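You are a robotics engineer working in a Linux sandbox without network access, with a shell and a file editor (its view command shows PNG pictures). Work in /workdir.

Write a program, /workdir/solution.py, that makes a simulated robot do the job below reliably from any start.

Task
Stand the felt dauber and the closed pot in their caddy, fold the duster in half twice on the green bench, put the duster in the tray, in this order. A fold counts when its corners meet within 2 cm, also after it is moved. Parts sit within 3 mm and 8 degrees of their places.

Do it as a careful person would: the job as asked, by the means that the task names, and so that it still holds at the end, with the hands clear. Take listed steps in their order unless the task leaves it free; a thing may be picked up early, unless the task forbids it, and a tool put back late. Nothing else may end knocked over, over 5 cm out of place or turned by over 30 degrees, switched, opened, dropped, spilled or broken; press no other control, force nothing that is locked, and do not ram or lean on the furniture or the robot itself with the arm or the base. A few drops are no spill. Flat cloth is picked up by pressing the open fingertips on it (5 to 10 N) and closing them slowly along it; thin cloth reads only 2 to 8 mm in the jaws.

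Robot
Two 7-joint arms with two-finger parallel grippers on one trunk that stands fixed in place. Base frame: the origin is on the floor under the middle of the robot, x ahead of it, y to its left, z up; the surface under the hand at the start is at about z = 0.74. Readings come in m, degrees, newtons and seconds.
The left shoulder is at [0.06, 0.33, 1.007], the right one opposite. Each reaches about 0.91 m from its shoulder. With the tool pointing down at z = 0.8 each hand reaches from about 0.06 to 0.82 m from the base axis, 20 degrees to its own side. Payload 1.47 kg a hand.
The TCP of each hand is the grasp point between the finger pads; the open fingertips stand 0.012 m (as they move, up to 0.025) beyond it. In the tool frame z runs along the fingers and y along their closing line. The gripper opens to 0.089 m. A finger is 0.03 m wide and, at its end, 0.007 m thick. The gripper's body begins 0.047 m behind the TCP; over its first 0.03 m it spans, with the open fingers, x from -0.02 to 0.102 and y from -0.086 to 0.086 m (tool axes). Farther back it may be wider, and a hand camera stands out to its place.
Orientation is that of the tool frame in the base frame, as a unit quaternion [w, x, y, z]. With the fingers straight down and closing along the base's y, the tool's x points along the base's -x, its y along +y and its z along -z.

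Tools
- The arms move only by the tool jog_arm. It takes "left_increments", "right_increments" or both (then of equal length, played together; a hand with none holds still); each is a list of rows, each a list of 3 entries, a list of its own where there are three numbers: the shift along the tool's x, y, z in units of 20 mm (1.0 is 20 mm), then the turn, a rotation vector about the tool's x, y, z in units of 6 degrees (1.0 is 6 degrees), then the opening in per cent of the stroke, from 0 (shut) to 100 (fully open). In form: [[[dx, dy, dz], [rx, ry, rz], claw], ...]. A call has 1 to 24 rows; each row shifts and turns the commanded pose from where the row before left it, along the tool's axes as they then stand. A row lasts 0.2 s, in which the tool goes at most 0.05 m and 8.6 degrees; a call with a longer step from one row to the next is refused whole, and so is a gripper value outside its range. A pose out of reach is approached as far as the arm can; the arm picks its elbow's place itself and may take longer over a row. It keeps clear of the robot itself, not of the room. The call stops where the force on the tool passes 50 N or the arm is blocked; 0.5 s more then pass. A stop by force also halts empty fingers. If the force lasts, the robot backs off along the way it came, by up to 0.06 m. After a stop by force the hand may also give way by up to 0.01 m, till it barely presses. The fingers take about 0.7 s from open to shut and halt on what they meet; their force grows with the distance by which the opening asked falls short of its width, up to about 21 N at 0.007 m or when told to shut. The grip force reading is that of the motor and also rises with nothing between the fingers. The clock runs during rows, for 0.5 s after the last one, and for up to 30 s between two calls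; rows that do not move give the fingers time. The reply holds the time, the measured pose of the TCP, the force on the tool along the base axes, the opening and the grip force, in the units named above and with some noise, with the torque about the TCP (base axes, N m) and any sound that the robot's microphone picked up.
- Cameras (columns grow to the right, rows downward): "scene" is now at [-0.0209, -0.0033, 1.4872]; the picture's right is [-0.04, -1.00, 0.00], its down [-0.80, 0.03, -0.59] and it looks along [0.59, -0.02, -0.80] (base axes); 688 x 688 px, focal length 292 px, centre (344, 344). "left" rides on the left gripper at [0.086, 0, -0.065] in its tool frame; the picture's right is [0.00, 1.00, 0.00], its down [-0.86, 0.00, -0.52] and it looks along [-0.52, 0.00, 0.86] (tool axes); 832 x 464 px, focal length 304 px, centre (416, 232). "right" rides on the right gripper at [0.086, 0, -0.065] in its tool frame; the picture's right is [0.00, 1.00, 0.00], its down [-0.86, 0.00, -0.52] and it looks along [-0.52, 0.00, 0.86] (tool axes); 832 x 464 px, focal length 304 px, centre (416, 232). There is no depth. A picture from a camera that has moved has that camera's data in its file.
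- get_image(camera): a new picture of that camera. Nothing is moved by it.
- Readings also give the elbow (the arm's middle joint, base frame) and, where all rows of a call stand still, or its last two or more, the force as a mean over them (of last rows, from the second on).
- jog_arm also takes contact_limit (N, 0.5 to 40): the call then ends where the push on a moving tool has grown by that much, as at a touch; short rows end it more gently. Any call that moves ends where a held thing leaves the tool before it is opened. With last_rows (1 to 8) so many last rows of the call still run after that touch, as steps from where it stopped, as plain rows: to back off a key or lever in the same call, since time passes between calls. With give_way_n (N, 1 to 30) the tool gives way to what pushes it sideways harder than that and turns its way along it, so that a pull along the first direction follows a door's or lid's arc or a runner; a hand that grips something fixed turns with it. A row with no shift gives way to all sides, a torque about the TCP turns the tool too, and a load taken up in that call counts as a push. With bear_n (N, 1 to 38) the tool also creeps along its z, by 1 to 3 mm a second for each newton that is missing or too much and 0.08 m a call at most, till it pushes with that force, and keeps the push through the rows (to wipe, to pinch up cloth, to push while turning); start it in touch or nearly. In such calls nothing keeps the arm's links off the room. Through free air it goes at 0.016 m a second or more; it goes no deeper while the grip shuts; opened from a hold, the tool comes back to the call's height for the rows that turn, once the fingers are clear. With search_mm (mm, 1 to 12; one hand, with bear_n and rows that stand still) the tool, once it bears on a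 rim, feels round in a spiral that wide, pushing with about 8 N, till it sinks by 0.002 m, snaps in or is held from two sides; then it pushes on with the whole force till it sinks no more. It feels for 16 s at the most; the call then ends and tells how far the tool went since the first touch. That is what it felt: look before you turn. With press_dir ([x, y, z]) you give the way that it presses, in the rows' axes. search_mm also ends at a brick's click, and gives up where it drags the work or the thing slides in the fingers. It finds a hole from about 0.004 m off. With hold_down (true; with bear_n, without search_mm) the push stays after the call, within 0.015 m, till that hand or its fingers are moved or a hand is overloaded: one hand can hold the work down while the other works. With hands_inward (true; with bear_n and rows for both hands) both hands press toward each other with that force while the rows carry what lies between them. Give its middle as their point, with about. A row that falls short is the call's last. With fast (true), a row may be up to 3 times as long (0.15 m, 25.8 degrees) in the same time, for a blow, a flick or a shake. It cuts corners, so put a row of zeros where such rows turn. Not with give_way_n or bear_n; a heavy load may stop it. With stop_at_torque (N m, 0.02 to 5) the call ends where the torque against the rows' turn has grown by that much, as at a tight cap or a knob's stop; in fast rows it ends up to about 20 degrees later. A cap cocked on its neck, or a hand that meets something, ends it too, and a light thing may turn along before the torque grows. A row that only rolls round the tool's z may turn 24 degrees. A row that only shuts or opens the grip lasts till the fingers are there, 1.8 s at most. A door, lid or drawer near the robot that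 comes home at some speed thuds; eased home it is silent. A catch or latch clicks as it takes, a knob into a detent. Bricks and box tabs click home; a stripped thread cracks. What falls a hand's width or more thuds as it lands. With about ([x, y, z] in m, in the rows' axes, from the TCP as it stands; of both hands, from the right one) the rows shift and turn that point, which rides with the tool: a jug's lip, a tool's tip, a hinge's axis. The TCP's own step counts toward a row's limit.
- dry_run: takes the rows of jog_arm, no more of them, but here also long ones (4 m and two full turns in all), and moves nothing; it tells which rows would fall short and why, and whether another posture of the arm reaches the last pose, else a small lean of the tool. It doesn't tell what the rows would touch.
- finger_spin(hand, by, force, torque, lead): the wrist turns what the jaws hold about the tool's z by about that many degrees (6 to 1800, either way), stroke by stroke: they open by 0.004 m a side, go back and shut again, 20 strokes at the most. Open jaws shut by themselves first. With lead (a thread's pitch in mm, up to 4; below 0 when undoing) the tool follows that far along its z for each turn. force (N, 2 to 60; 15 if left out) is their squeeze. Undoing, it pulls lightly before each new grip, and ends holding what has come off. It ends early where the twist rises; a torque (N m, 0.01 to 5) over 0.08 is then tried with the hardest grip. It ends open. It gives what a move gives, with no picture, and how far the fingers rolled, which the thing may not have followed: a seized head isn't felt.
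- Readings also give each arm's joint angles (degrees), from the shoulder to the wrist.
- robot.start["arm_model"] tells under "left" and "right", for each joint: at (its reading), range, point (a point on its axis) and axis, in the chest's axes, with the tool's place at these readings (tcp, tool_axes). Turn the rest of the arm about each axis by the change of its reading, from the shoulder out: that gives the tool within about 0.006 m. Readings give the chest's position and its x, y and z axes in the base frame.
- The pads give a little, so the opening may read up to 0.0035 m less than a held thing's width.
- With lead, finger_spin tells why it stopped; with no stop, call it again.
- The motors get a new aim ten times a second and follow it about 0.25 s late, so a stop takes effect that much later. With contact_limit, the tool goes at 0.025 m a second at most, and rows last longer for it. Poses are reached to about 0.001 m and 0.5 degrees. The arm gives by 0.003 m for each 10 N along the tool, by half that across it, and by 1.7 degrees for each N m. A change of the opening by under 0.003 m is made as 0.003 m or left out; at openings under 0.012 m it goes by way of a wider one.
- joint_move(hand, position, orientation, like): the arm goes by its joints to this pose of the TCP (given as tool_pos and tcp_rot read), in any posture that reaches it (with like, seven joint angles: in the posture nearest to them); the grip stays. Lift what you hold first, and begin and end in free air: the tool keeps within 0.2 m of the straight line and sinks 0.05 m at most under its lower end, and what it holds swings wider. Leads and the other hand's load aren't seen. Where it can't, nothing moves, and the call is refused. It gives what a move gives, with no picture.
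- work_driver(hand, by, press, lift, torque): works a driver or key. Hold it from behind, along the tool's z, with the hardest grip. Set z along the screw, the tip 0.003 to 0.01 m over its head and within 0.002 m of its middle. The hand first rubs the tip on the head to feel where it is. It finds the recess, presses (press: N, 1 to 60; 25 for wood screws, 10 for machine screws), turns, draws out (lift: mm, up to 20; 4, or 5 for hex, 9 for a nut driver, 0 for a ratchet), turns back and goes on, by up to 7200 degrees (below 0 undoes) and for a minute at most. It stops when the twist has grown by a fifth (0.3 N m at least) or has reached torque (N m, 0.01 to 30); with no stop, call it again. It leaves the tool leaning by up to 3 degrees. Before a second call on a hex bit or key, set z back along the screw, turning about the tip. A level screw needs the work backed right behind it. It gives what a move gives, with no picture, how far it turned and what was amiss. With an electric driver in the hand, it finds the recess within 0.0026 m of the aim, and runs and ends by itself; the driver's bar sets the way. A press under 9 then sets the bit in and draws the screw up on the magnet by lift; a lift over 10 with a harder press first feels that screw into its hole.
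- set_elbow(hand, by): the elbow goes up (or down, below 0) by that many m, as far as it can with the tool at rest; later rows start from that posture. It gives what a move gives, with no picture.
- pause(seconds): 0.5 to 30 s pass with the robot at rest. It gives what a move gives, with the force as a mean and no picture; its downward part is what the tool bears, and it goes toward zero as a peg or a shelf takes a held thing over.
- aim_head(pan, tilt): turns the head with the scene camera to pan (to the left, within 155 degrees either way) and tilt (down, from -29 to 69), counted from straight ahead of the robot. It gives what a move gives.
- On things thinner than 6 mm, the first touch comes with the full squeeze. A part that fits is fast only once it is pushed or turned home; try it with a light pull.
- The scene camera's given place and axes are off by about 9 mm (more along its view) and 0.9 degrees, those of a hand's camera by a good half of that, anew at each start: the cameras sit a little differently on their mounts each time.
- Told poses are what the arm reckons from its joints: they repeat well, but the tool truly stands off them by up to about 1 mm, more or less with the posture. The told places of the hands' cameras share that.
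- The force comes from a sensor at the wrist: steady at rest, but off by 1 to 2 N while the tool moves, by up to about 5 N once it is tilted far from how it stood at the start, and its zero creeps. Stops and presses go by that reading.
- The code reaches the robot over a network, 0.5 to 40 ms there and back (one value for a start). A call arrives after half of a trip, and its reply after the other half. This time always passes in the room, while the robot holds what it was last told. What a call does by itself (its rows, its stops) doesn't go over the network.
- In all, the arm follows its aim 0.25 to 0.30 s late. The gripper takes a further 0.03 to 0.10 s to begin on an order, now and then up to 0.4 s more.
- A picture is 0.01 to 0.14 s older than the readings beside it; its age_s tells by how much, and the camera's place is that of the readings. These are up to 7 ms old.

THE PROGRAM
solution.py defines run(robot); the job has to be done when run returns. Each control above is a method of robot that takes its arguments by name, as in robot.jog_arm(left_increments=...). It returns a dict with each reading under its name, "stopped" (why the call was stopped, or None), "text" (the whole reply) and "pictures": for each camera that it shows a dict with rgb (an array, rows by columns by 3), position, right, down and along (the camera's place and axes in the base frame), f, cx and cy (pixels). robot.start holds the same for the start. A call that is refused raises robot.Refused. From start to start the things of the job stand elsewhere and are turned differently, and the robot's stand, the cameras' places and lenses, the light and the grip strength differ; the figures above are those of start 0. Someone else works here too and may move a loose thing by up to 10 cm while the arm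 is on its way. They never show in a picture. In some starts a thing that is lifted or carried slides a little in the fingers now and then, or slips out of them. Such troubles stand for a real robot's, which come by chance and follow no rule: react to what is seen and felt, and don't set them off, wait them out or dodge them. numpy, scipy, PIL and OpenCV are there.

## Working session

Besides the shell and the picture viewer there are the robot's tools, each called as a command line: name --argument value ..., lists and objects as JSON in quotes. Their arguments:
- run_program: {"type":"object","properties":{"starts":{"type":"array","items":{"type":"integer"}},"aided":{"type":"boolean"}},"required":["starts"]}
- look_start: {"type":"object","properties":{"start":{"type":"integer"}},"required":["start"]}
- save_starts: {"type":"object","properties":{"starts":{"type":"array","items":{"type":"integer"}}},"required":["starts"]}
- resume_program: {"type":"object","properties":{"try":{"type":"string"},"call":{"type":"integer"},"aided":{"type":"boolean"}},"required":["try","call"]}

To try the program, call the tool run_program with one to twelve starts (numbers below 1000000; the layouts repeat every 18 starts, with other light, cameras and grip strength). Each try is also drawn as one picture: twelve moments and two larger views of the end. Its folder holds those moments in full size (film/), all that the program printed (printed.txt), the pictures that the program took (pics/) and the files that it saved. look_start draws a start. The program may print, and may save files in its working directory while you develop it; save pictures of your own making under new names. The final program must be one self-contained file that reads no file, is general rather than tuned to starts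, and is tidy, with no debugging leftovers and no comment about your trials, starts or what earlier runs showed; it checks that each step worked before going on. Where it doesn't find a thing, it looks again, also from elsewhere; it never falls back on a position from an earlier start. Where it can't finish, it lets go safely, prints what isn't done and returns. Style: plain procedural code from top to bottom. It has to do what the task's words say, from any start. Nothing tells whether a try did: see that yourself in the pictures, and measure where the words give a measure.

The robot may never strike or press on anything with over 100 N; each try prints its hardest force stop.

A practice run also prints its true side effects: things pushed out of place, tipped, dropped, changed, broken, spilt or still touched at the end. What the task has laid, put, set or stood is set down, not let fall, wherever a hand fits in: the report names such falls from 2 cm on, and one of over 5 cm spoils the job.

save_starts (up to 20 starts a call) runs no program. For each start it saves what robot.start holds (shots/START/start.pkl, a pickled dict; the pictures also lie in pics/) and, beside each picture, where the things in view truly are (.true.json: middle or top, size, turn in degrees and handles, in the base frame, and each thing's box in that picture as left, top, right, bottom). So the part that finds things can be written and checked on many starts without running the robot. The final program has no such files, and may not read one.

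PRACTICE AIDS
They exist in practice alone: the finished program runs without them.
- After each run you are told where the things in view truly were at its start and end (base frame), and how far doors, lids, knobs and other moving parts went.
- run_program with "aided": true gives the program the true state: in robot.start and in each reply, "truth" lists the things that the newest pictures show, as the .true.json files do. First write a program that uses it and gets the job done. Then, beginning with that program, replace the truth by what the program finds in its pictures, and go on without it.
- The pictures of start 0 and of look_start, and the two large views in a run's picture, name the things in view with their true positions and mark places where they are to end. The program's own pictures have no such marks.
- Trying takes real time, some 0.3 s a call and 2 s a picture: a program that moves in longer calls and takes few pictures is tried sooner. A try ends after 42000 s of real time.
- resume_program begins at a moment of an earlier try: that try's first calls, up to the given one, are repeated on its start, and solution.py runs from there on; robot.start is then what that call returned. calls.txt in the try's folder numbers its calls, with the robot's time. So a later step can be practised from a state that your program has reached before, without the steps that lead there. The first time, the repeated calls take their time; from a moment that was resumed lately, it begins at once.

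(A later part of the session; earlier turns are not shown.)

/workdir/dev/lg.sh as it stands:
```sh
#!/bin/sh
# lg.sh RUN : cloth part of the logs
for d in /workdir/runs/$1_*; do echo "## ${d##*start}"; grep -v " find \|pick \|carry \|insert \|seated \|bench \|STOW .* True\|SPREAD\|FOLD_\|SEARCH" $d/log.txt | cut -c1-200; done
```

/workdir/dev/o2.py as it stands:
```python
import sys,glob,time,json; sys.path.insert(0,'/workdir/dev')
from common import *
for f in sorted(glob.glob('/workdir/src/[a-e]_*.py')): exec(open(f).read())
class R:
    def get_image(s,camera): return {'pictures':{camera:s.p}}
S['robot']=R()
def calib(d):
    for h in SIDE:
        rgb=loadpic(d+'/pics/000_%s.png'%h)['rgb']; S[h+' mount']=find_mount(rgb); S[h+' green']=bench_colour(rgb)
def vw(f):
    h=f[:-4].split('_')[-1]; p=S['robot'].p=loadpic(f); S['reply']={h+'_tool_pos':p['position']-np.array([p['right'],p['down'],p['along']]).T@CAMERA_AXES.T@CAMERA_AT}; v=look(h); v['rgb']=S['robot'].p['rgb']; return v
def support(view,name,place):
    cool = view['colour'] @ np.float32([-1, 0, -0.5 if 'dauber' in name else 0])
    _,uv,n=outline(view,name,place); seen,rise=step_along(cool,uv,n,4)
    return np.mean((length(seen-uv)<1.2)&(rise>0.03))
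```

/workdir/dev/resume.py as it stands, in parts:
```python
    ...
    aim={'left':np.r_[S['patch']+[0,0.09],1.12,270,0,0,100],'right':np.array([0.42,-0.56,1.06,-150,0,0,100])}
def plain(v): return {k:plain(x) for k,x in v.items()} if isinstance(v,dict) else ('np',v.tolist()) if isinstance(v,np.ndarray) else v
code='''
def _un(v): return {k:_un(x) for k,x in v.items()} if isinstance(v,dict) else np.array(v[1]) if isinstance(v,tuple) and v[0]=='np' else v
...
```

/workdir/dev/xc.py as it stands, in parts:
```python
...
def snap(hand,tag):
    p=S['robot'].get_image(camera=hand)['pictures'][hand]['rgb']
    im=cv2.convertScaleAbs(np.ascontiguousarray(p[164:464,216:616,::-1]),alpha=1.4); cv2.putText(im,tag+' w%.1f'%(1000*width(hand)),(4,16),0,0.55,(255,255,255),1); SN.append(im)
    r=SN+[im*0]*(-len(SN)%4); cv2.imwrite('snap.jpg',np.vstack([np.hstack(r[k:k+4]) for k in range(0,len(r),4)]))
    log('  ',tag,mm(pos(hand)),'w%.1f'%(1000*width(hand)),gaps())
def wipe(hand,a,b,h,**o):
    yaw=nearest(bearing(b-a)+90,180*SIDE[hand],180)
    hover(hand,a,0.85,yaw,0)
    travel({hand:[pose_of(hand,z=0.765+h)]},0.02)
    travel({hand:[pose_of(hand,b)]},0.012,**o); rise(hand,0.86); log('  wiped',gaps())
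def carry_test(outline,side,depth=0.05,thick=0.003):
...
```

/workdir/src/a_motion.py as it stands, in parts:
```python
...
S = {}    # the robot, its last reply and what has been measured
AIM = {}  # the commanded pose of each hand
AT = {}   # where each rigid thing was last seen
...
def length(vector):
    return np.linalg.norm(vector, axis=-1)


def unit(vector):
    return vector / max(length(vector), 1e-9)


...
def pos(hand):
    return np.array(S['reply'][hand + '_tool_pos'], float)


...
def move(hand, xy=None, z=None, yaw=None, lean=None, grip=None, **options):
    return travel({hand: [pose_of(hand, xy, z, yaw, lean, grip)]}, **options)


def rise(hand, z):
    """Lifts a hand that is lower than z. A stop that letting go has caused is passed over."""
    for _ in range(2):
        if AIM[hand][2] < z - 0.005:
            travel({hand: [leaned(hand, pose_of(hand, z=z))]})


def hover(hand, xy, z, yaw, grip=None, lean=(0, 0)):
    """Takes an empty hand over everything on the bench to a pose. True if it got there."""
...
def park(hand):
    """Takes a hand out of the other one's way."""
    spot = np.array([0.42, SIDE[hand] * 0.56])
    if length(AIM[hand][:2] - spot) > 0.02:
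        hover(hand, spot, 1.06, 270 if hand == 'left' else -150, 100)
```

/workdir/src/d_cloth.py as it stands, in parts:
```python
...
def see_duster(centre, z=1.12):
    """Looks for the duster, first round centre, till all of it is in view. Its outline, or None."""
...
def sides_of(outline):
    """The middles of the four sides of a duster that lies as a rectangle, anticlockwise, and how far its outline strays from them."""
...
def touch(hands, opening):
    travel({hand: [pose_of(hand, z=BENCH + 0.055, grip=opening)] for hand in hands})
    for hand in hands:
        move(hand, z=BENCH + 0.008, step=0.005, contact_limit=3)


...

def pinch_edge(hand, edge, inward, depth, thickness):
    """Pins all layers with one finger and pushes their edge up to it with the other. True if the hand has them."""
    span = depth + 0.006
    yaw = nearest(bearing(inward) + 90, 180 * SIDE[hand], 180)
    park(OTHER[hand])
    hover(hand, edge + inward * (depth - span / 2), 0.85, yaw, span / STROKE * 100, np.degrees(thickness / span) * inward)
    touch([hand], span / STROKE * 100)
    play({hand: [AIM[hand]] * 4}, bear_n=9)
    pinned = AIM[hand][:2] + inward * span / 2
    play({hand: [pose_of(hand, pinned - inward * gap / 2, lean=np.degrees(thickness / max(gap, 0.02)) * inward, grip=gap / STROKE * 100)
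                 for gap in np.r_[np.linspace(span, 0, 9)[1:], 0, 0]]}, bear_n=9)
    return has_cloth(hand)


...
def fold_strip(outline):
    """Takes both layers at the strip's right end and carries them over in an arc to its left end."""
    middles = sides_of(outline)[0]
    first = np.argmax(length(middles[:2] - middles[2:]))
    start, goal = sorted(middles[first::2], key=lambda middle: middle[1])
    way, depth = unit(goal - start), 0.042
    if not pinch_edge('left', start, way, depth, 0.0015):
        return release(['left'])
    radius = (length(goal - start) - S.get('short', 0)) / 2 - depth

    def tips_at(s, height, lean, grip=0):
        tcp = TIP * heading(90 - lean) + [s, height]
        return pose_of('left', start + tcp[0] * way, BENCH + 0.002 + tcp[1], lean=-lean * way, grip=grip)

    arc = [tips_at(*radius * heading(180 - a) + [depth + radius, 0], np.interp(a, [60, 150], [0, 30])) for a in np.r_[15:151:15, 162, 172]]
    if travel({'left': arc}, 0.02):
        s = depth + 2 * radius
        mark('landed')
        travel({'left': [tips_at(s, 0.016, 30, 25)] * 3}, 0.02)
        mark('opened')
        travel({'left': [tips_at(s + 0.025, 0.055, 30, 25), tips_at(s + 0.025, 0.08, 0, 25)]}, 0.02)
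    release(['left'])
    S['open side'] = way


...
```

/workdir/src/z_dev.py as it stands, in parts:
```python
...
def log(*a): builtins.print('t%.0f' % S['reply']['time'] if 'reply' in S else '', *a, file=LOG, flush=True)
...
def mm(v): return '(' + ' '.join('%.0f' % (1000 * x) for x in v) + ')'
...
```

resume_program --try "037_start22" --call 225 --aided true

```text
start 22: the program crashed; ended at 440 s after 0 calls; force stops 0; side effects: none; picture: runs/038_start22/film.png
truly, at the start (base frame, m): caddy middle [0.517, -0.281, 0.748], turned -90.0 degrees; turned pot middle [0.507, -0.072, 0.759], turned 168.0 degrees; turned lid middle [0.422, -0.22, 0.756], turned -19.0 degrees; felt dauber middle [0.38, -0.343, 0.767], turned 67.0 degrees; duster middle [0.518, 0.072, 0.76], its own corners [[0.546, 0.123, 0.741], [0.608, 0.043, 0.754], [0.413, 0.011, 0.741], [0.496, 0.153, 0.742]], 26% lying open; green bench top [0.69, -0.37, 0.74], turned 180.0 degrees; tray top [0.699, -0.223, 0.745], turned -75.0 degrees; maple pillar middle [0.462, -0.423, 0.822], turned -90.0 degrees; maple pillar middle [0.462, -0.471, 0.822], turned -90.0 degrees; maple pillar middle [0.462, -0.519, 0.822], turned -90.0 degrees; red candle middle [0.408, -0.423, 0.78], turned -90.0 degrees; red candle middle [0.408, -0.471, 0.78], turned -90.0 degrees; maple pillar middle [0.462, -0.567, 0.822], turned -90.0 degrees; red candle middle [0.408, -0.519, 0.78], turned -90.0 degrees; pillar rack middle [0.435, -0.495, 0.752], turned -90.0 degrees; vane wheel middle [0.628, -0.48, 0.763], turned -90.0 degrees
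truly, at the end (base frame, m): caddy middle [0.519, -0.281, 0.748], turned -90.0 degrees; turned pot middle [0.519, -0.253, 0.763], turned 168.0 degrees; turned lid middle [0.519, -0.253, 0.79], turned -19.0 degrees; felt dauber middle [0.519, -0.324, 0.771], turned 67.0 degrees; duster middle [0.454, 0.163, 0.743], its own corners [[0.519, 0.235, 0.761], [0.526, 0.242, 0.745], [0.524, 0.238, 0.742], [0.523, 0.237, 0.741]], 26% lying open; green bench top [0.69, -0.37, 0.74], turned 180.0 degrees; tray top [0.699, -0.223, 0.745], turned -75.0 degrees; maple pillar middle [0.462, -0.567, 0.822], turned -90.0 degrees; maple pillar middle [0.462, -0.519, 0.822], turned -90.0 degrees; maple pillar middle [0.462, -0.471, 0.822], turned -90.0 degrees; maple pillar middle [0.462, -0.423, 0.822], turned -90.0 degrees; red candle middle [0.408, -0.567, 0.78], turned -90.0 degrees; red candle middle [0.408, -0.519, 0.78], turned -90.0 degrees; turned tree middle [0.408, -0.646, 0.783], turned -90.0 degrees; red candle middle [0.408, -0.471, 0.78], turned -90.0 degrees; red tape gun middle [0.554, 0.4, 0.769], turned 0.0 degrees
truly, parts that move: postal carton back bottom flap turns from 90 (shut) to 0 (open) degrees: 0 at the start, 0 to 0 on the way, 0 at the end; postal carton right bottom flap turns from 90 (shut) to 0 (open) degrees: -0 at the start, -0 to -0 on the way, -0 at the end; postal carton back wall turns from 90 (shut) to 0 (open) degrees: 178 at the start, 178 to 178 on the way, 178 at the end; postal carton right wall turns from 90 (shut) to 0 (open) degrees: 2 at the start, 2 to 2 on the way, 2 at the end; postal carton back top flap turns from 90 (shut) to 0 (open) degrees: 0 at the start, 0 to 0 on the way, 0 at the end; postal carton front bottom flap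 turns from 90 (shut) to 0 (open) degrees: 0 at the start, 0 to 0 on the way, 0 at the end; postal carton left bottom flap turns from 90 (shut) to 0 (open) degrees: 0 at the start, 0 to 0 on the way, 0 at the end; postal carton left wall turns from 90 (shut) to 0 (open) degrees: 2 at the start, 2 to 2 on the way, 2 at the end
00000000009]), 'patch': ('np', [0.5280000000000006, 0.08846581448022564]), 'trailing': ('np', [1.0, -1.2246467991473532e-16]), 'in vain': [array([[ 0.53950437, -0.02362735],
                                                                                                                                                                                                                                                                                                                                                                                                                                                                                                                                                                                                                                                                                                                                                                                                                                                                                                                                                                                                                                                                                                                                                                                                                                                                                                                                                                                                                                                                                                                                                                                                                                                                                                                                                                                                                                                                                                                                                                          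                                                                                                                                                                                                                                                                                                                                  ^^^^^
NameError: name 'array' is not defined. Did you mean: 'carry'? Or did you forget to import 'array'?
```

```bash
cd /workdir; cat > dev/sn.py <<'E'
import sys,glob,cv2,numpy as np
d=glob.glob('/workdir/runs/%s_*'%sys.argv[1])[0]
ims=[cv2.imread(d+'/'+n) for n in ('snap.jpg','dbg.jpg')]; ims=[cv2.resize(i,(1500,i.shape[0]*1500//i.shape[1])) for i in ims if i is not None]
cv2.imwrite('/workdir/dev/v.jpg',np.vstack(ims))
E
python3 dev/sn.py 038; dev/lg.sh 038
```

```text
## 22
 Traceback (most recent call last):
  File "solution.py", line 1009, in run
    try: _run(Spy(robot))
         ~~~~^^^^^^^^^^^^
  File "solution.py", line 1014, in _run
    S.update(_un({'model': {'left': {'at': [29.16, 1.25, 5.22, 108.6, -0.12, 70.14, -145.6], 'range': [[-175.0, 175.0], [-116.0, 118.0], [-175.0, 175.0], [-3.0, 181.0], [-175.0, 175.0], [-95.0, 178.0]
                                                                                                                                                                                                        
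NameError: name 'array' is not defined. Did you mean: 'carry'? Or did you forget to import 'array'?
[ WARN:0@0.009] global loadsave.cpp:275 findDecoder imread_('/workdir/runs/038_start22/snap.jpg'): can't open/read file: check file path/integrity
[ WARN:0@0.009] global loadsave.cpp:275 findDecoder imread_('/workdir/runs/038_start22/dbg.jpg'): can't open/read file: check file path/integrity
Traceback (most recent call last):
  File "/workdir/dev/sn.py", line 4, in <module>
    cv2.imwrite('/workdir/dev/v.jpg',np.vstack(ims))
                                     ~~~~~~~~~^^^^^
ValueError: need at least one array to concatenate
```

View /workdir/dev/v.jpg

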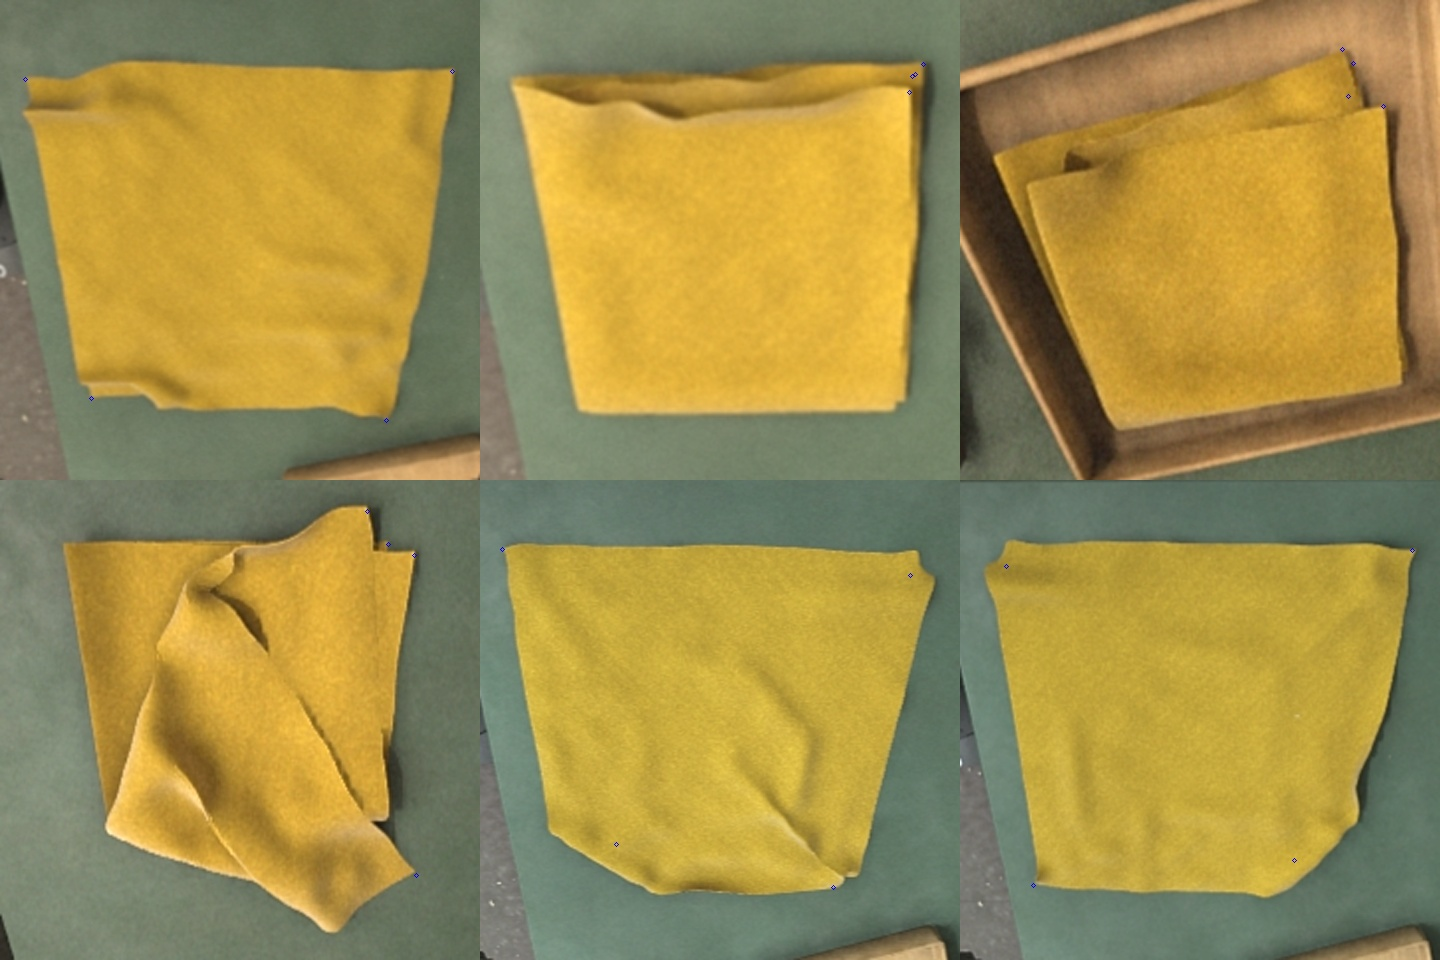

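```bash
cd /workdir/dev; sed -i "s/^def plain(v)/st['in vain']=[]\ndef plain(v)/; s/^code='''/code='''\narray=np.array/" resume.py; python3 resume.py 037_start22 7 x4.py
```

```text
['225 439.6 s get_image\n']
```

resume_program --try "037_start22" --call 225 --aided true

```text
start 22: the program ran to its end; ended at 519 s after 53 calls; force stops 0; side effects: none; picture: runs/039_start22/film.png
truly, at the start (base frame, m): caddy middle [0.517, -0.281, 0.748], turned -90.0 degrees; turned pot middle [0.507, -0.072, 0.759], turned 168.0 degrees; turned lid middle [0.422, -0.22, 0.756], turned -19.0 degrees; felt dauber middle [0.38, -0.343, 0.767], turned 67.0 degrees; duster middle [0.518, 0.072, 0.76], its own corners [[0.546, 0.123, 0.741], [0.608, 0.043, 0.754], [0.413, 0.011, 0.741], [0.496, 0.153, 0.742]], 26% lying open; green bench top [0.69, -0.37, 0.74], turned 180.0 degrees; tray top [0.699, -0.223, 0.745], turned -75.0 degrees; maple pillar middle [0.462, -0.423, 0.822], turned -90.0 degrees; maple pillar middle [0.462, -0.471, 0.822], turned -90.0 degrees; maple pillar middle [0.462, -0.519, 0.822], turned -90.0 degrees; red candle middle [0.408, -0.423, 0.78], turned -90.0 degrees; red candle middle [0.408, -0.471, 0.78], turned -90.0 degrees; maple pillar middle [0.462, -0.567, 0.822], turned -90.0 degrees; red candle middle [0.408, -0.519, 0.78], turned -90.0 degrees; pillar rack middle [0.435, -0.495, 0.752], turned -90.0 degrees; vane wheel middle [0.628, -0.48, 0.763], turned -90.0 degrees
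truly, at the end (base frame, m): caddy middle [0.519, -0.281, 0.748], turned -90.0 degrees; turned pot middle [0.519, -0.253, 0.763], turned 168.0 degrees; turned lid middle [0.519, -0.253, 0.79], turned -19.0 degrees; felt dauber middle [0.519, -0.324, 0.771], turned 67.0 degrees; duster middle [0.696, -0.195, 0.761], its own corners [[0.62, -0.226, 0.76], [0.612, -0.184, 0.746], [0.693, -0.083, 0.751], [0.714, -0.053, 0.757]], 29% lying open; green bench top [0.69, -0.37, 0.74], turned 180.0 degrees; tray top [0.7, -0.228, 0.745], turned -75.0 degrees; postal carton back bottom flap middle [0.441, 0.6, 0.751], turned to 0.0 degrees (shut 90.0, open 0.0); postal carton right bottom flap middle [0.445, 0.57, 0.744], turned to -0.0 degrees (shut 90.0, open 0.0); postal carton back wall middle [0.53, 0.6, 0.751], turned to 178.0 degrees (shut 90.0, open 0.0); red tape gun middle [0.554, 0.4, 0.769], turned 0.0 degrees; postal carton back top flap middle [0.619, 0.6, 0.751], turned to 0.0 degrees (shut 90.0, open 0.0); postal carton front bottom flap middle [0.441, 0.75, 0.742], turned to 0.0 degrees (shut 90.0, open 0.0); postal carton left bottom flap middle [0.445, 0.78, 0.748], turned to 0.0 degrees (shut 90.0, open 0.0); tray middle [0.7, -0.228, 0.755], turned -75.0 degrees; postal carton left wall middle [0.53, 0.78, 0.748], turned to 2.0 degrees (shut 90.0, open 0.0)
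truly, parts that move: postal carton back bottom flap turns from 90 (shut) to 0 (open) degrees: 0 at the start, 0 to 0 on the way, 0 at the end; postal carton back wall turns from 90 (shut) to 0 (open) degrees: 178 at the start, 178 to 178 on the way, 178 at the end; postal carton back top flap turns from 90 (shut) to 0 (open) degrees: 0 at the start, 0 to 0 on the way, 0 at the end; postal carton front bottom flap turns from 90 (shut) to 0 (open) degrees: 0 at the start, 0 to 0 on the way, 0 at the end; postal carton left bottom flap turns from 90 (shut) to 0 (open) degrees: 0 at the start, 0 to 0 on the way, 0 at the end; postal carton left wall turns from 90 (shut) to 0 (open) degrees: 2 at the start, 2 to 2 on the way, 2 at the end; postal carton left top flap turns from 90 (shut) to 0 (open) degrees: 0 at the start, 0 to 0 on the way, 0 at the end; postal carton right bottom flap turns from 90 (shut) to 0 (open) degrees: -0 at the start, -0 to -0 on the way, -0 at the end
```

```bash
cd /workdir; python3 dev/sn.py 039; dev/lg.sh 039
```

```text
## 22
t442 T A0.26 157x160 s4 gap 20 top 21 (519 235 21)(526 242 5)(524 238 2)(523 237 1)
t451   wiped gap 19 top 20 (519 236 20)(526 242 5)(524 238 2)(523 237 1)
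t457 T A0.26 157x160 s4 gap 19 top 20 (519 236 20)(526 242 5)(524 238 2)(523 237 1)
t476    pinched (423 162 767) w11.5 gap 19 top 27 (533 236 19)(541 242 6)(539 239 3)(538 237 1)
t477    up (434 160 795) w11.2 gap 17 top 56 (533 237 16)(541 243 4)(540 239 1)(539 238 1)
t480    hung (463 162 946) w11.2 gap 77 top 202 (473 208 65)(461 216 44)(512 196 7)(513 192 1)
t488    laid (714 -282 775) w11.5 gap 29,36 top 50 (624 -198 23)(615 -175 7)(692 -78 11)(713 -49 16)
t490    open (714 -283 775) w22.9 gap 29,37 top 50 (624 -195 23)(614 -174 6)(692 -78 12)(714 -49 16)
t490    off (714 -282 817) w22.9 gap 27,37 top 50 (624 -194 23)(614 -175 6)(693 -78 12)(714 -48 17)
t497 T A0.29 119x216 s99 
t500 T A0.29 115x210 s113 
t510   wiped gap 37,45 top 51 (620 -226 20)(612 -184 6)(693 -83 11)(714 -53 17)
t516 T A0.30 112x229 s112 
t519 T A0.30 110x223 s120 
```

View /workdir/dev/v.jpg

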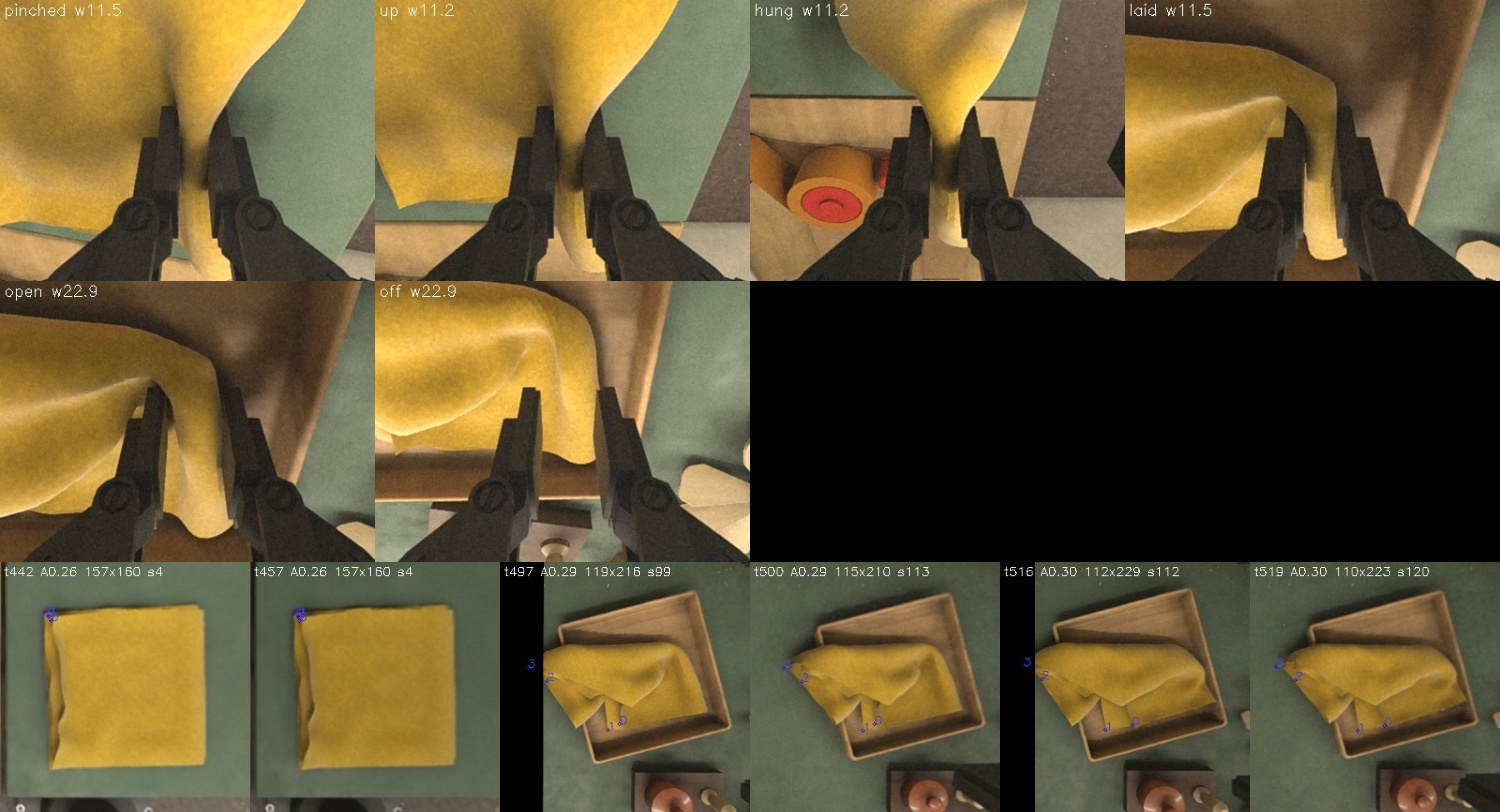

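```bash
cd /workdir; cat dev/xc.py > dev/x4.py; cat >> dev/x4.py <<'E'
_play=play
def play(paths,**o):
    r=_play(paths,**o)
    if 'bear_n' in o:
        h=next(iter(paths)); log('    bear',mm(pos(h)),'lean',AIM[h][4:6].round(1),'F',np.round(S['reply'][h+'_force'],1),'T',np.round(S['reply'][h+'_torque'],2))
    return r
def experiment():
    o=see_duster(S['patch']+[-0.06,0.08],0.97); m=sides_of(o)[0]; w=S['open side']
    way=carry_test(o,w)
    o=see_duster(AT['tray'][:2],0.97); m=sides_of(o)[0]; e=m[np.argmax(m@way)]
    wipe('right',e+0.012*way,e-0.04*way,0.022)
    o=see_duster(AT['tray'][:2],0.97)
    park('right')
    for z in (S['patch'],):
        hover('left',z,0.85,180,55); touch(['left'],55); play({'left':[AIM['left']]*6},bear_n=9); rise('left',0.86)
E
cd dev; python3 resume.py 037_start22 7 x4.py
```

```text
['225 439.6 s get_image\n']
```

resume_program --try "037_start22" --call 225 --aided true

```text
start 22: the program ran to its end; ended at 512 s after 47 calls; force stops 0; side effects: none; picture: runs/040_start22/film.png
truly, at the start (base frame, m): caddy middle [0.517, -0.281, 0.748], turned -90.0 degrees; turned pot middle [0.507, -0.072, 0.759], turned 168.0 degrees; turned lid middle [0.422, -0.22, 0.756], turned -19.0 degrees; felt dauber middle [0.38, -0.343, 0.767], turned 67.0 degrees; duster middle [0.518, 0.072, 0.76], its own corners [[0.546, 0.123, 0.741], [0.608, 0.043, 0.754], [0.413, 0.011, 0.741], [0.496, 0.153, 0.742]], 26% lying open; green bench top [0.69, -0.37, 0.74], turned 180.0 degrees; tray top [0.699, -0.223, 0.745], turned -75.0 degrees; maple pillar middle [0.462, -0.423, 0.822], turned -90.0 degrees; maple pillar middle [0.462, -0.471, 0.822], turned -90.0 degrees; maple pillar middle [0.462, -0.519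, 0.822], turned -90.0 degrees; red candle middle [0.408, -0.423, 0.78], turned -90.0 degrees; red candle middle [0.408, -0.471, 0.78], turned -90.0 degrees; maple pillar middle [0.462, -0.567, 0.822], turned -90.0 degrees; red candle middle [0.408, -0.519, 0.78], turned -90.0 degrees; pillar rack middle [0.435, -0.495, 0.752], turned -90.0 degrees; vane wheel middle [0.628, -0.48, 0.763], turned -90.0 degrees
truly, at the end (base frame, m): caddy middle [0.519, -0.281, 0.748], turned -90.0 degrees; turned pot middle [0.519, -0.253, 0.763], turned 168.0 degrees; turned lid middle [0.519, -0.253, 0.79], turned -19.0 degrees; felt dauber middle [0.519, -0.324, 0.771], turned 67.0 degrees; duster middle [0.702, -0.179, 0.749], its own corners [[0.768, -0.108, 0.764], [0.763, -0.092, 0.747], [0.762, -0.095, 0.746], [0.754, -0.093, 0.746]], 26% lying open; green bench top [0.69, -0.37, 0.74], turned 180.0 degrees; tray top [0.699, -0.171, 0.745], turned -80.0 degrees; maple pillar middle [0.462, -0.567, 0.822], turned -90.0 degrees; maple pillar middle [0.462, -0.519, 0.822], turned -90.0 degrees; maple pillar middle [0.462, -0.471, 0.822], turned -90.0 degrees; maple pillar middle [0.462, -0.423, 0.822], turned -90.0 degrees; red candle middle [0.408, -0.567, 0.78], turned -90.0 degrees; red candle middle [0.408, -0.519, 0.78], turned -90.0 degrees; turned tree middle [0.408, -0.646, 0.783], turned -90.0 degrees; red candle middle [0.408, -0.471, 0.78], turned -90.0 degrees; turned tree middle [0.408, -0.693, 0.783], turned -90.0 degrees
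truly, parts that move: postal carton back bottom flap turns from 90 (shut) to 0 (open) degrees: 0 at the start, 0 to 0 on the way, 0 at the end; postal carton back wall turns from 90 (shut) to 0 (open) degrees: 178 at the start, 178 to 178 on the way, 178 at the end; postal carton back top flap turns from 90 (shut) to 0 (open) degrees: 0 at the start, 0 to 0 on the way, 0 at the end; postal carton front bottom flap turns from 90 (shut) to 0 (open) degrees: 0 at the start, 0 to 0 on the way, 0 at the end; postal carton left bottom flap turns from 90 (shut) to 0 (open) degrees: 0 at the start, 0 to 0 on the way, 0 at the end; postal carton left wall turns from 90 (shut) to 0 (open) degrees: 2 at the start, 2 to 2 on the way, 2 at the end; postal carton left top flap turns from 90 (shut) to 0 (open) degrees: 0 at the start, 0 to 0 on the way, 0 at the end; postal carton right bottom flap turns from 90 (shut) to 0 (open) degrees: -0 at the start, -0 to -0 on the way, -0 at the end
```

```bash
cd /workdir; python3 dev/sn.py 040; dev/lg.sh 040
```

```text
## 22
t442 T A0.26 157x160 s4 gap 20 top 21 (519 235 21)(526 242 5)(524 238 2)(523 237 1)
t457     bear (455 104 763) lean [-0.   2.6] F [-2.1 -3.   9.6] T [-0.29  0.12 -0.02]
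t460     bear (454 131 766) lean [-0.2  8.7] F [-0.1 -4.7  8.4] T [-0.11  0.08 -0.01]
t460    pinched (454 131 766) w11.5 gap 20 top 23 (521 245 20)(526 256 6)(525 252 2)(524 251 1)
t461    up (454 141 796) w10.8 gap 19 top 50 (523 247 19)(527 257 4)(525 254 1)(524 252 1)
t463    hung (453 169 948) w10.8 gap 48 top 201 (525 198 79)(516 184 53)(516 178 55)(521 158 52)
t472    laid (715 -281 773) w10.8 gap 30 top 38 (761 -157 25)(754 -139 7)(753 -142 6)(745 -141 6)
t473    open (715 -280 773) w22.0 gap 27 top 31 (761 -153 24)(754 -138 7)(753 -141 6)(745 -140 6)
t474    off (715 -279 815) w22.0 gap 27 top 32 (760 -153 24)(754 -138 7)(753 -141 6)(745 -140 6)
t480 T A0.28 161x168 s12 gap 27 top 32 (760 -153 24)(754 -138 7)(753 -141 6)(745 -140 6)
t490   wiped gap 27 top 32 (768 -108 24)(763 -92 7)(762 -95 6)(754 -93 6)
t495 T A0.28 159x168 s8 gap 27 top 32 (768 -108 24)(763 -92 7)(762 -95 6)(754 -93 6)
t510     bear (528 88 763) lean [0.  0.1] F [-2.2  1.2  8.8] T [0.08 0.23 0.04]
```

View /workdir/dev/v.jpg

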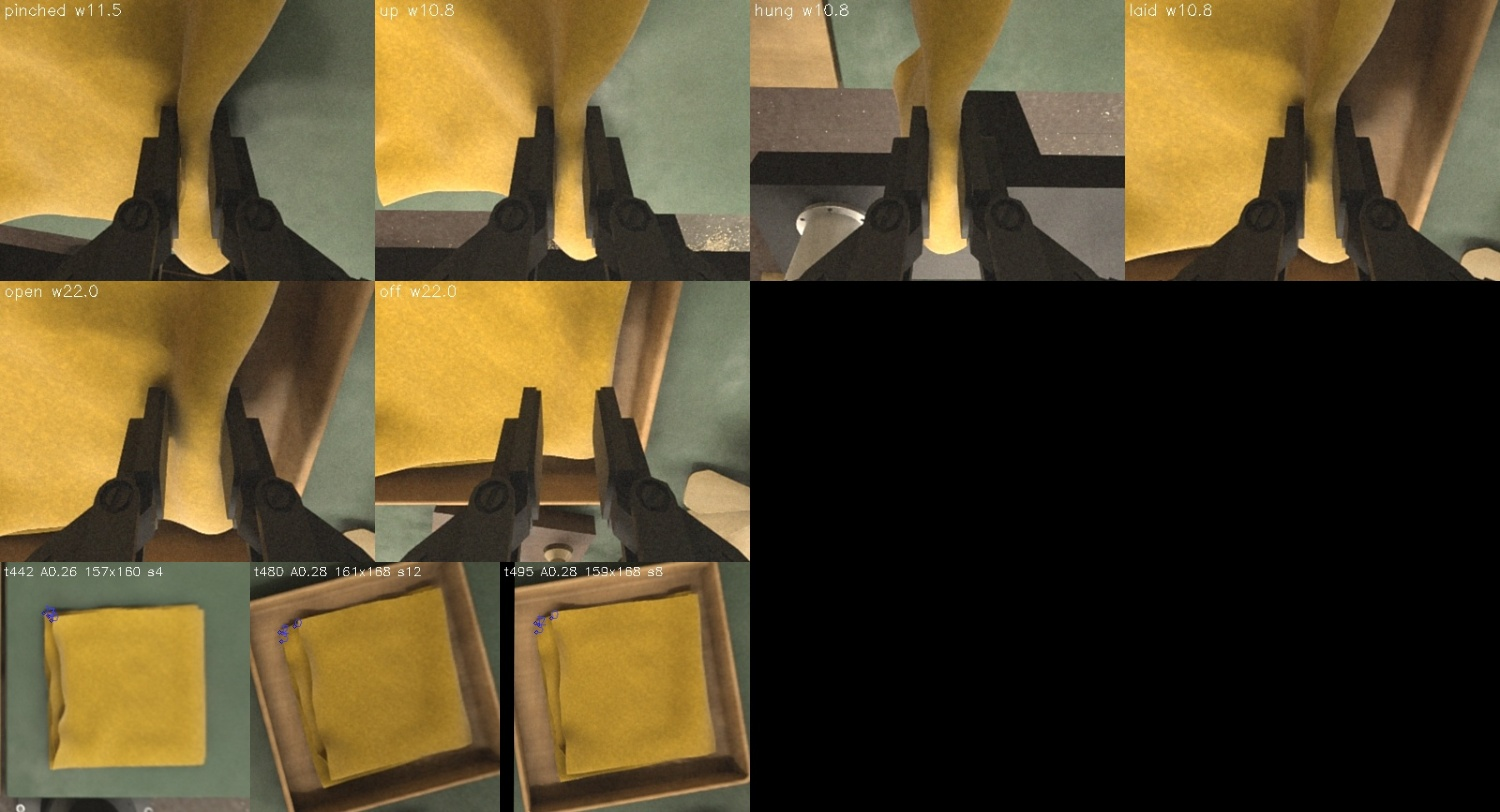

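```bash
cd /workdir; python3 - <<'E'
p='src/d_cloth.py'; s=open(p).read()
def rep(a,b):
    global s
    assert a in s,a
    s=s.replace(a,b)
rep("def pinch_edge(hand, edge, inward, depth, thickness):","def pinch_edge(hand, edge, inward, depth, thickness, shut=0):")
rep("np.r_[np.linspace(span, 0, 9)[1:], 0, 0]]","np.r_[np.linspace(span, shut, 9)[1:], shut, shut]]")
rep("depth, 0.0015):","depth, 0.0015, S.get('shut', 0)):")
rep("def tips_at(s, height, lean, grip=0):","def tips_at(s, height, lean, grip=AIM['left'][6]):")
open(p,'w').write(s)
E
cat dev/xc.py > dev/x5.py; cat >> dev/x5.py <<'E'
def gf(h): return 'gf%.1f'%S['reply'][h+'_grip_force']
def mark(tag): snap('left',tag+' '+gf('left'))
def experiment():
    for shut in (0.013,0.010,0.008):
        o=see_duster(S['patch']); m=sides_of(o)[0]; k=np.argmax(length(m[:2]-m[2:])); a,b=sorted(m[k::2],key=lambda p:p[1]); w=unit(b-a)
        pinch_edge('left',a,w,0.042,0.0015,shut); mark('pinched')
        p=AIM['left'][:2].copy()
        move('left',p+0.04*w,0.87,lean=(0,0),step=0.02); mark('up')
        move('left',p-0.005*w,0.772,step=0.02); move('left',p-0.025*w,0.774,grip=55,rest=2); rise('left',0.82); mark('off')
    o=see_duster(S['patch']); S['short']=0.008; S['shut']=0.009; fold_strip(o)
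    o=see_duster(S['patch']+[-0.06,0.08],0.97)
E
cd dev; python3 resume.py 037_start22 6 x5.py
```

```text
['210 413.1 s get_image\n']
```

resume_program --try "037_start22" --call 210 --aided true

```text
start 22: the program ran to its end; ended at 514 s after 71 calls; force stops 0; side effects: none; picture: runs/041_start22/film.png
truly, at the start (base frame, m): caddy middle [0.517, -0.281, 0.748], turned -90.0 degrees; turned pot middle [0.507, -0.072, 0.759], turned 168.0 degrees; turned lid middle [0.422, -0.22, 0.756], turned -19.0 degrees; felt dauber middle [0.38, -0.343, 0.767], turned 67.0 degrees; duster middle [0.518, 0.072, 0.76], its own corners [[0.546, 0.123, 0.741], [0.608, 0.043, 0.754], [0.413, 0.011, 0.741], [0.496, 0.153, 0.742]], 26% lying open; green bench top [0.69, -0.37, 0.74], turned 180.0 degrees; tray top [0.699, -0.223, 0.745], turned -75.0 degrees; maple pillar middle [0.462, -0.423, 0.822], turned -90.0 degrees; maple pillar middle [0.462, -0.471, 0.822], turned -90.0 degrees; maple pillar middle [0.462, -0.519, 0.822], turned -90.0 degrees; red candle middle [0.408, -0.423, 0.78], turned -90.0 degrees; red candle middle [0.408, -0.471, 0.78], turned -90.0 degrees; maple pillar middle [0.462, -0.567, 0.822], turned -90.0 degrees; red candle middle [0.408, -0.519, 0.78], turned -90.0 degrees; pillar rack middle [0.435, -0.495, 0.752], turned -90.0 degrees; vane wheel middle [0.628, -0.48, 0.763], turned -90.0 degrees
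truly, at the end (base frame, m): caddy middle [0.519, -0.281, 0.748], turned -90.0 degrees; turned pot middle [0.519, -0.253, 0.763], turned 168.0 degrees; turned lid middle [0.519, -0.253, 0.79], turned -19.0 degrees; felt dauber middle [0.519, -0.324, 0.771], turned 67.0 degrees; duster middle [0.451, 0.094, 0.745], its own corners [[0.52, 0.14, 0.76], [0.476, 0.12, 0.759], [0.526, 0.156, 0.744], [0.525, 0.157, 0.741]], 24% lying open; green bench top [0.69, -0.37, 0.74], turned 180.0 degrees; tray top [0.699, -0.223, 0.745], turned -75.0 degrees; maple pillar middle [0.462, -0.567, 0.822], turned -90.0 degrees; maple pillar middle [0.462, -0.519, 0.822], turned -90.0 degrees; maple pillar middle [0.462, -0.471, 0.822], turned -90.0 degrees; maple pillar middle [0.462, -0.423, 0.822], turned -90.0 degrees; red candle middle [0.408, -0.567, 0.78], turned -90.0 degrees; red candle middle [0.408, -0.519, 0.78], turned -90.0 degrees; turned tree middle [0.408, -0.646, 0.783], turned -90.0 degrees; red candle middle [0.408, -0.471, 0.78], turned -90.0 degrees; red tape gun middle [0.554, 0.4, 0.769], turned 0.0 degrees
truly, parts that move: postal carton back bottom flap turns from 90 (shut) to 0 (open) degrees: 0 at the start, 0 to 0 on the way, 0 at the end; postal carton right bottom flap turns from 90 (shut) to 0 (open) degrees: -0 at the start, -0 to -0 on the way, -0 at the end; postal carton back wall turns from 90 (shut) to 0 (open) degrees: 178 at the start, 178 to 178 on the way, 178 at the end; postal carton right wall turns from 90 (shut) to 0 (open) degrees: 2 at the start, 2 to 2 on the way, 2 at the end; postal carton back top flap turns from 90 (shut) to 0 (open) degrees: 0 at the start, 0 to 0 on the way, 0 at the end; postal carton front bottom flap turns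 from 90 (shut) to 0 (open) degrees: 0 at the start, 0 to 0 on the way, 0 at the end; postal carton left bottom flap turns from 90 (shut) to 0 (open) degrees: 0 at the start, 0 to 0 on the way, 0 at the end; postal carton left wall turns from 90 (shut) to 0 (open) degrees: 2 at the start, 2 to 2 on the way, 2 at the end
```

```bash
cd /workdir; python3 dev/sn.py 041; dev/lg.sh 041
```

```text
## 22
t415 T A0.52 158x318 s4 gap 8,14 top 13 (523 -75 1)(528 -66 11)(527 241 9)(526 240 1)
t426    pinched gf0.2 (453 -39 766) w12.1 gap 8,27 top 31 (512 -72 9)(517 -57 31)(526 235 9)(525 234 1)
t428    up gf0.1 (453 4 864) w12.1 gap 9,113 top 118 (523 -78 1)(503 -30 101)(527 235 10)(525 234 1)
t432    off gf0.0 (453 -61 815) w48.8 gap 9,40 top 28 (522 -107 1)(489 -85 1)(521 207 10)(520 207 1)
t437 T A0.52 159x315 s8 gap 9,40 top 28 (522 -107 1)(489 -85 1)(521 207 10)(520 207 1)
t450    pinched gf11.0 (451 -70 766) w12.8 gap 9,28 top 36 (509 -103 9)(498 -77 11)(521 202 10)(520 202 1)
t452    up gf10.9 (450 -26 863) w12.8 gap 9,117 top 122 (524 -110 1)(500 -55 102)(521 202 10)(520 203 1)
t456    off gf0.1 (451 -90 813) w48.4 gap 9,46 top 27 (524 -123 1)(488 -95 1)(523 192 10)(521 192 1)
t462 T A0.52 159x315 s10 gap 9,46 top 27 (524 -123 1)(488 -95 1)(523 192 10)(521 192 1)
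t474    pinched gf6.9 (452 -84 766) w8.5 gap 9,34 top 33 (508 -117 6)(498 -86 17)(523 185 10)(522 186 1)
t474   STOP jog_arm stopped in row 6 (left hand): the held thing left the tool; the commanded pose is now the measured one
t476    up gf0.1 (452 -40 864) w7.6 gap 9,55 top 29 (523 -126 1)(495 -79 5)(523 186 10)(522 187 1)
t481    off gf0.1 (452 -108 820) w49.1 gap 9,44 top 28 (524 -139 1)(495 -106 7)(525 160 10)(524 161 1)
t486 T A0.51 159x312 s12 gap 9,44 top 28 (524 -139 1)(495 -106 7)(525 160 10)(524 161 1)
t503    landed gf0.3 (449 132 774) w6.8 gap 63 top 60 (518 132 10)(484 109 4)(526 156 3)(525 157 1)
t504    opened gf0.0 (449 133 776) w22.0 gap 67 top 69 (521 123 17)(481 107 7)(526 156 4)(525 157 1)
t514 T A0.25 155x161 s12 gap 64 top 33 (520 140 20)(476 120 19)(526 156 4)(525 157 1)
```

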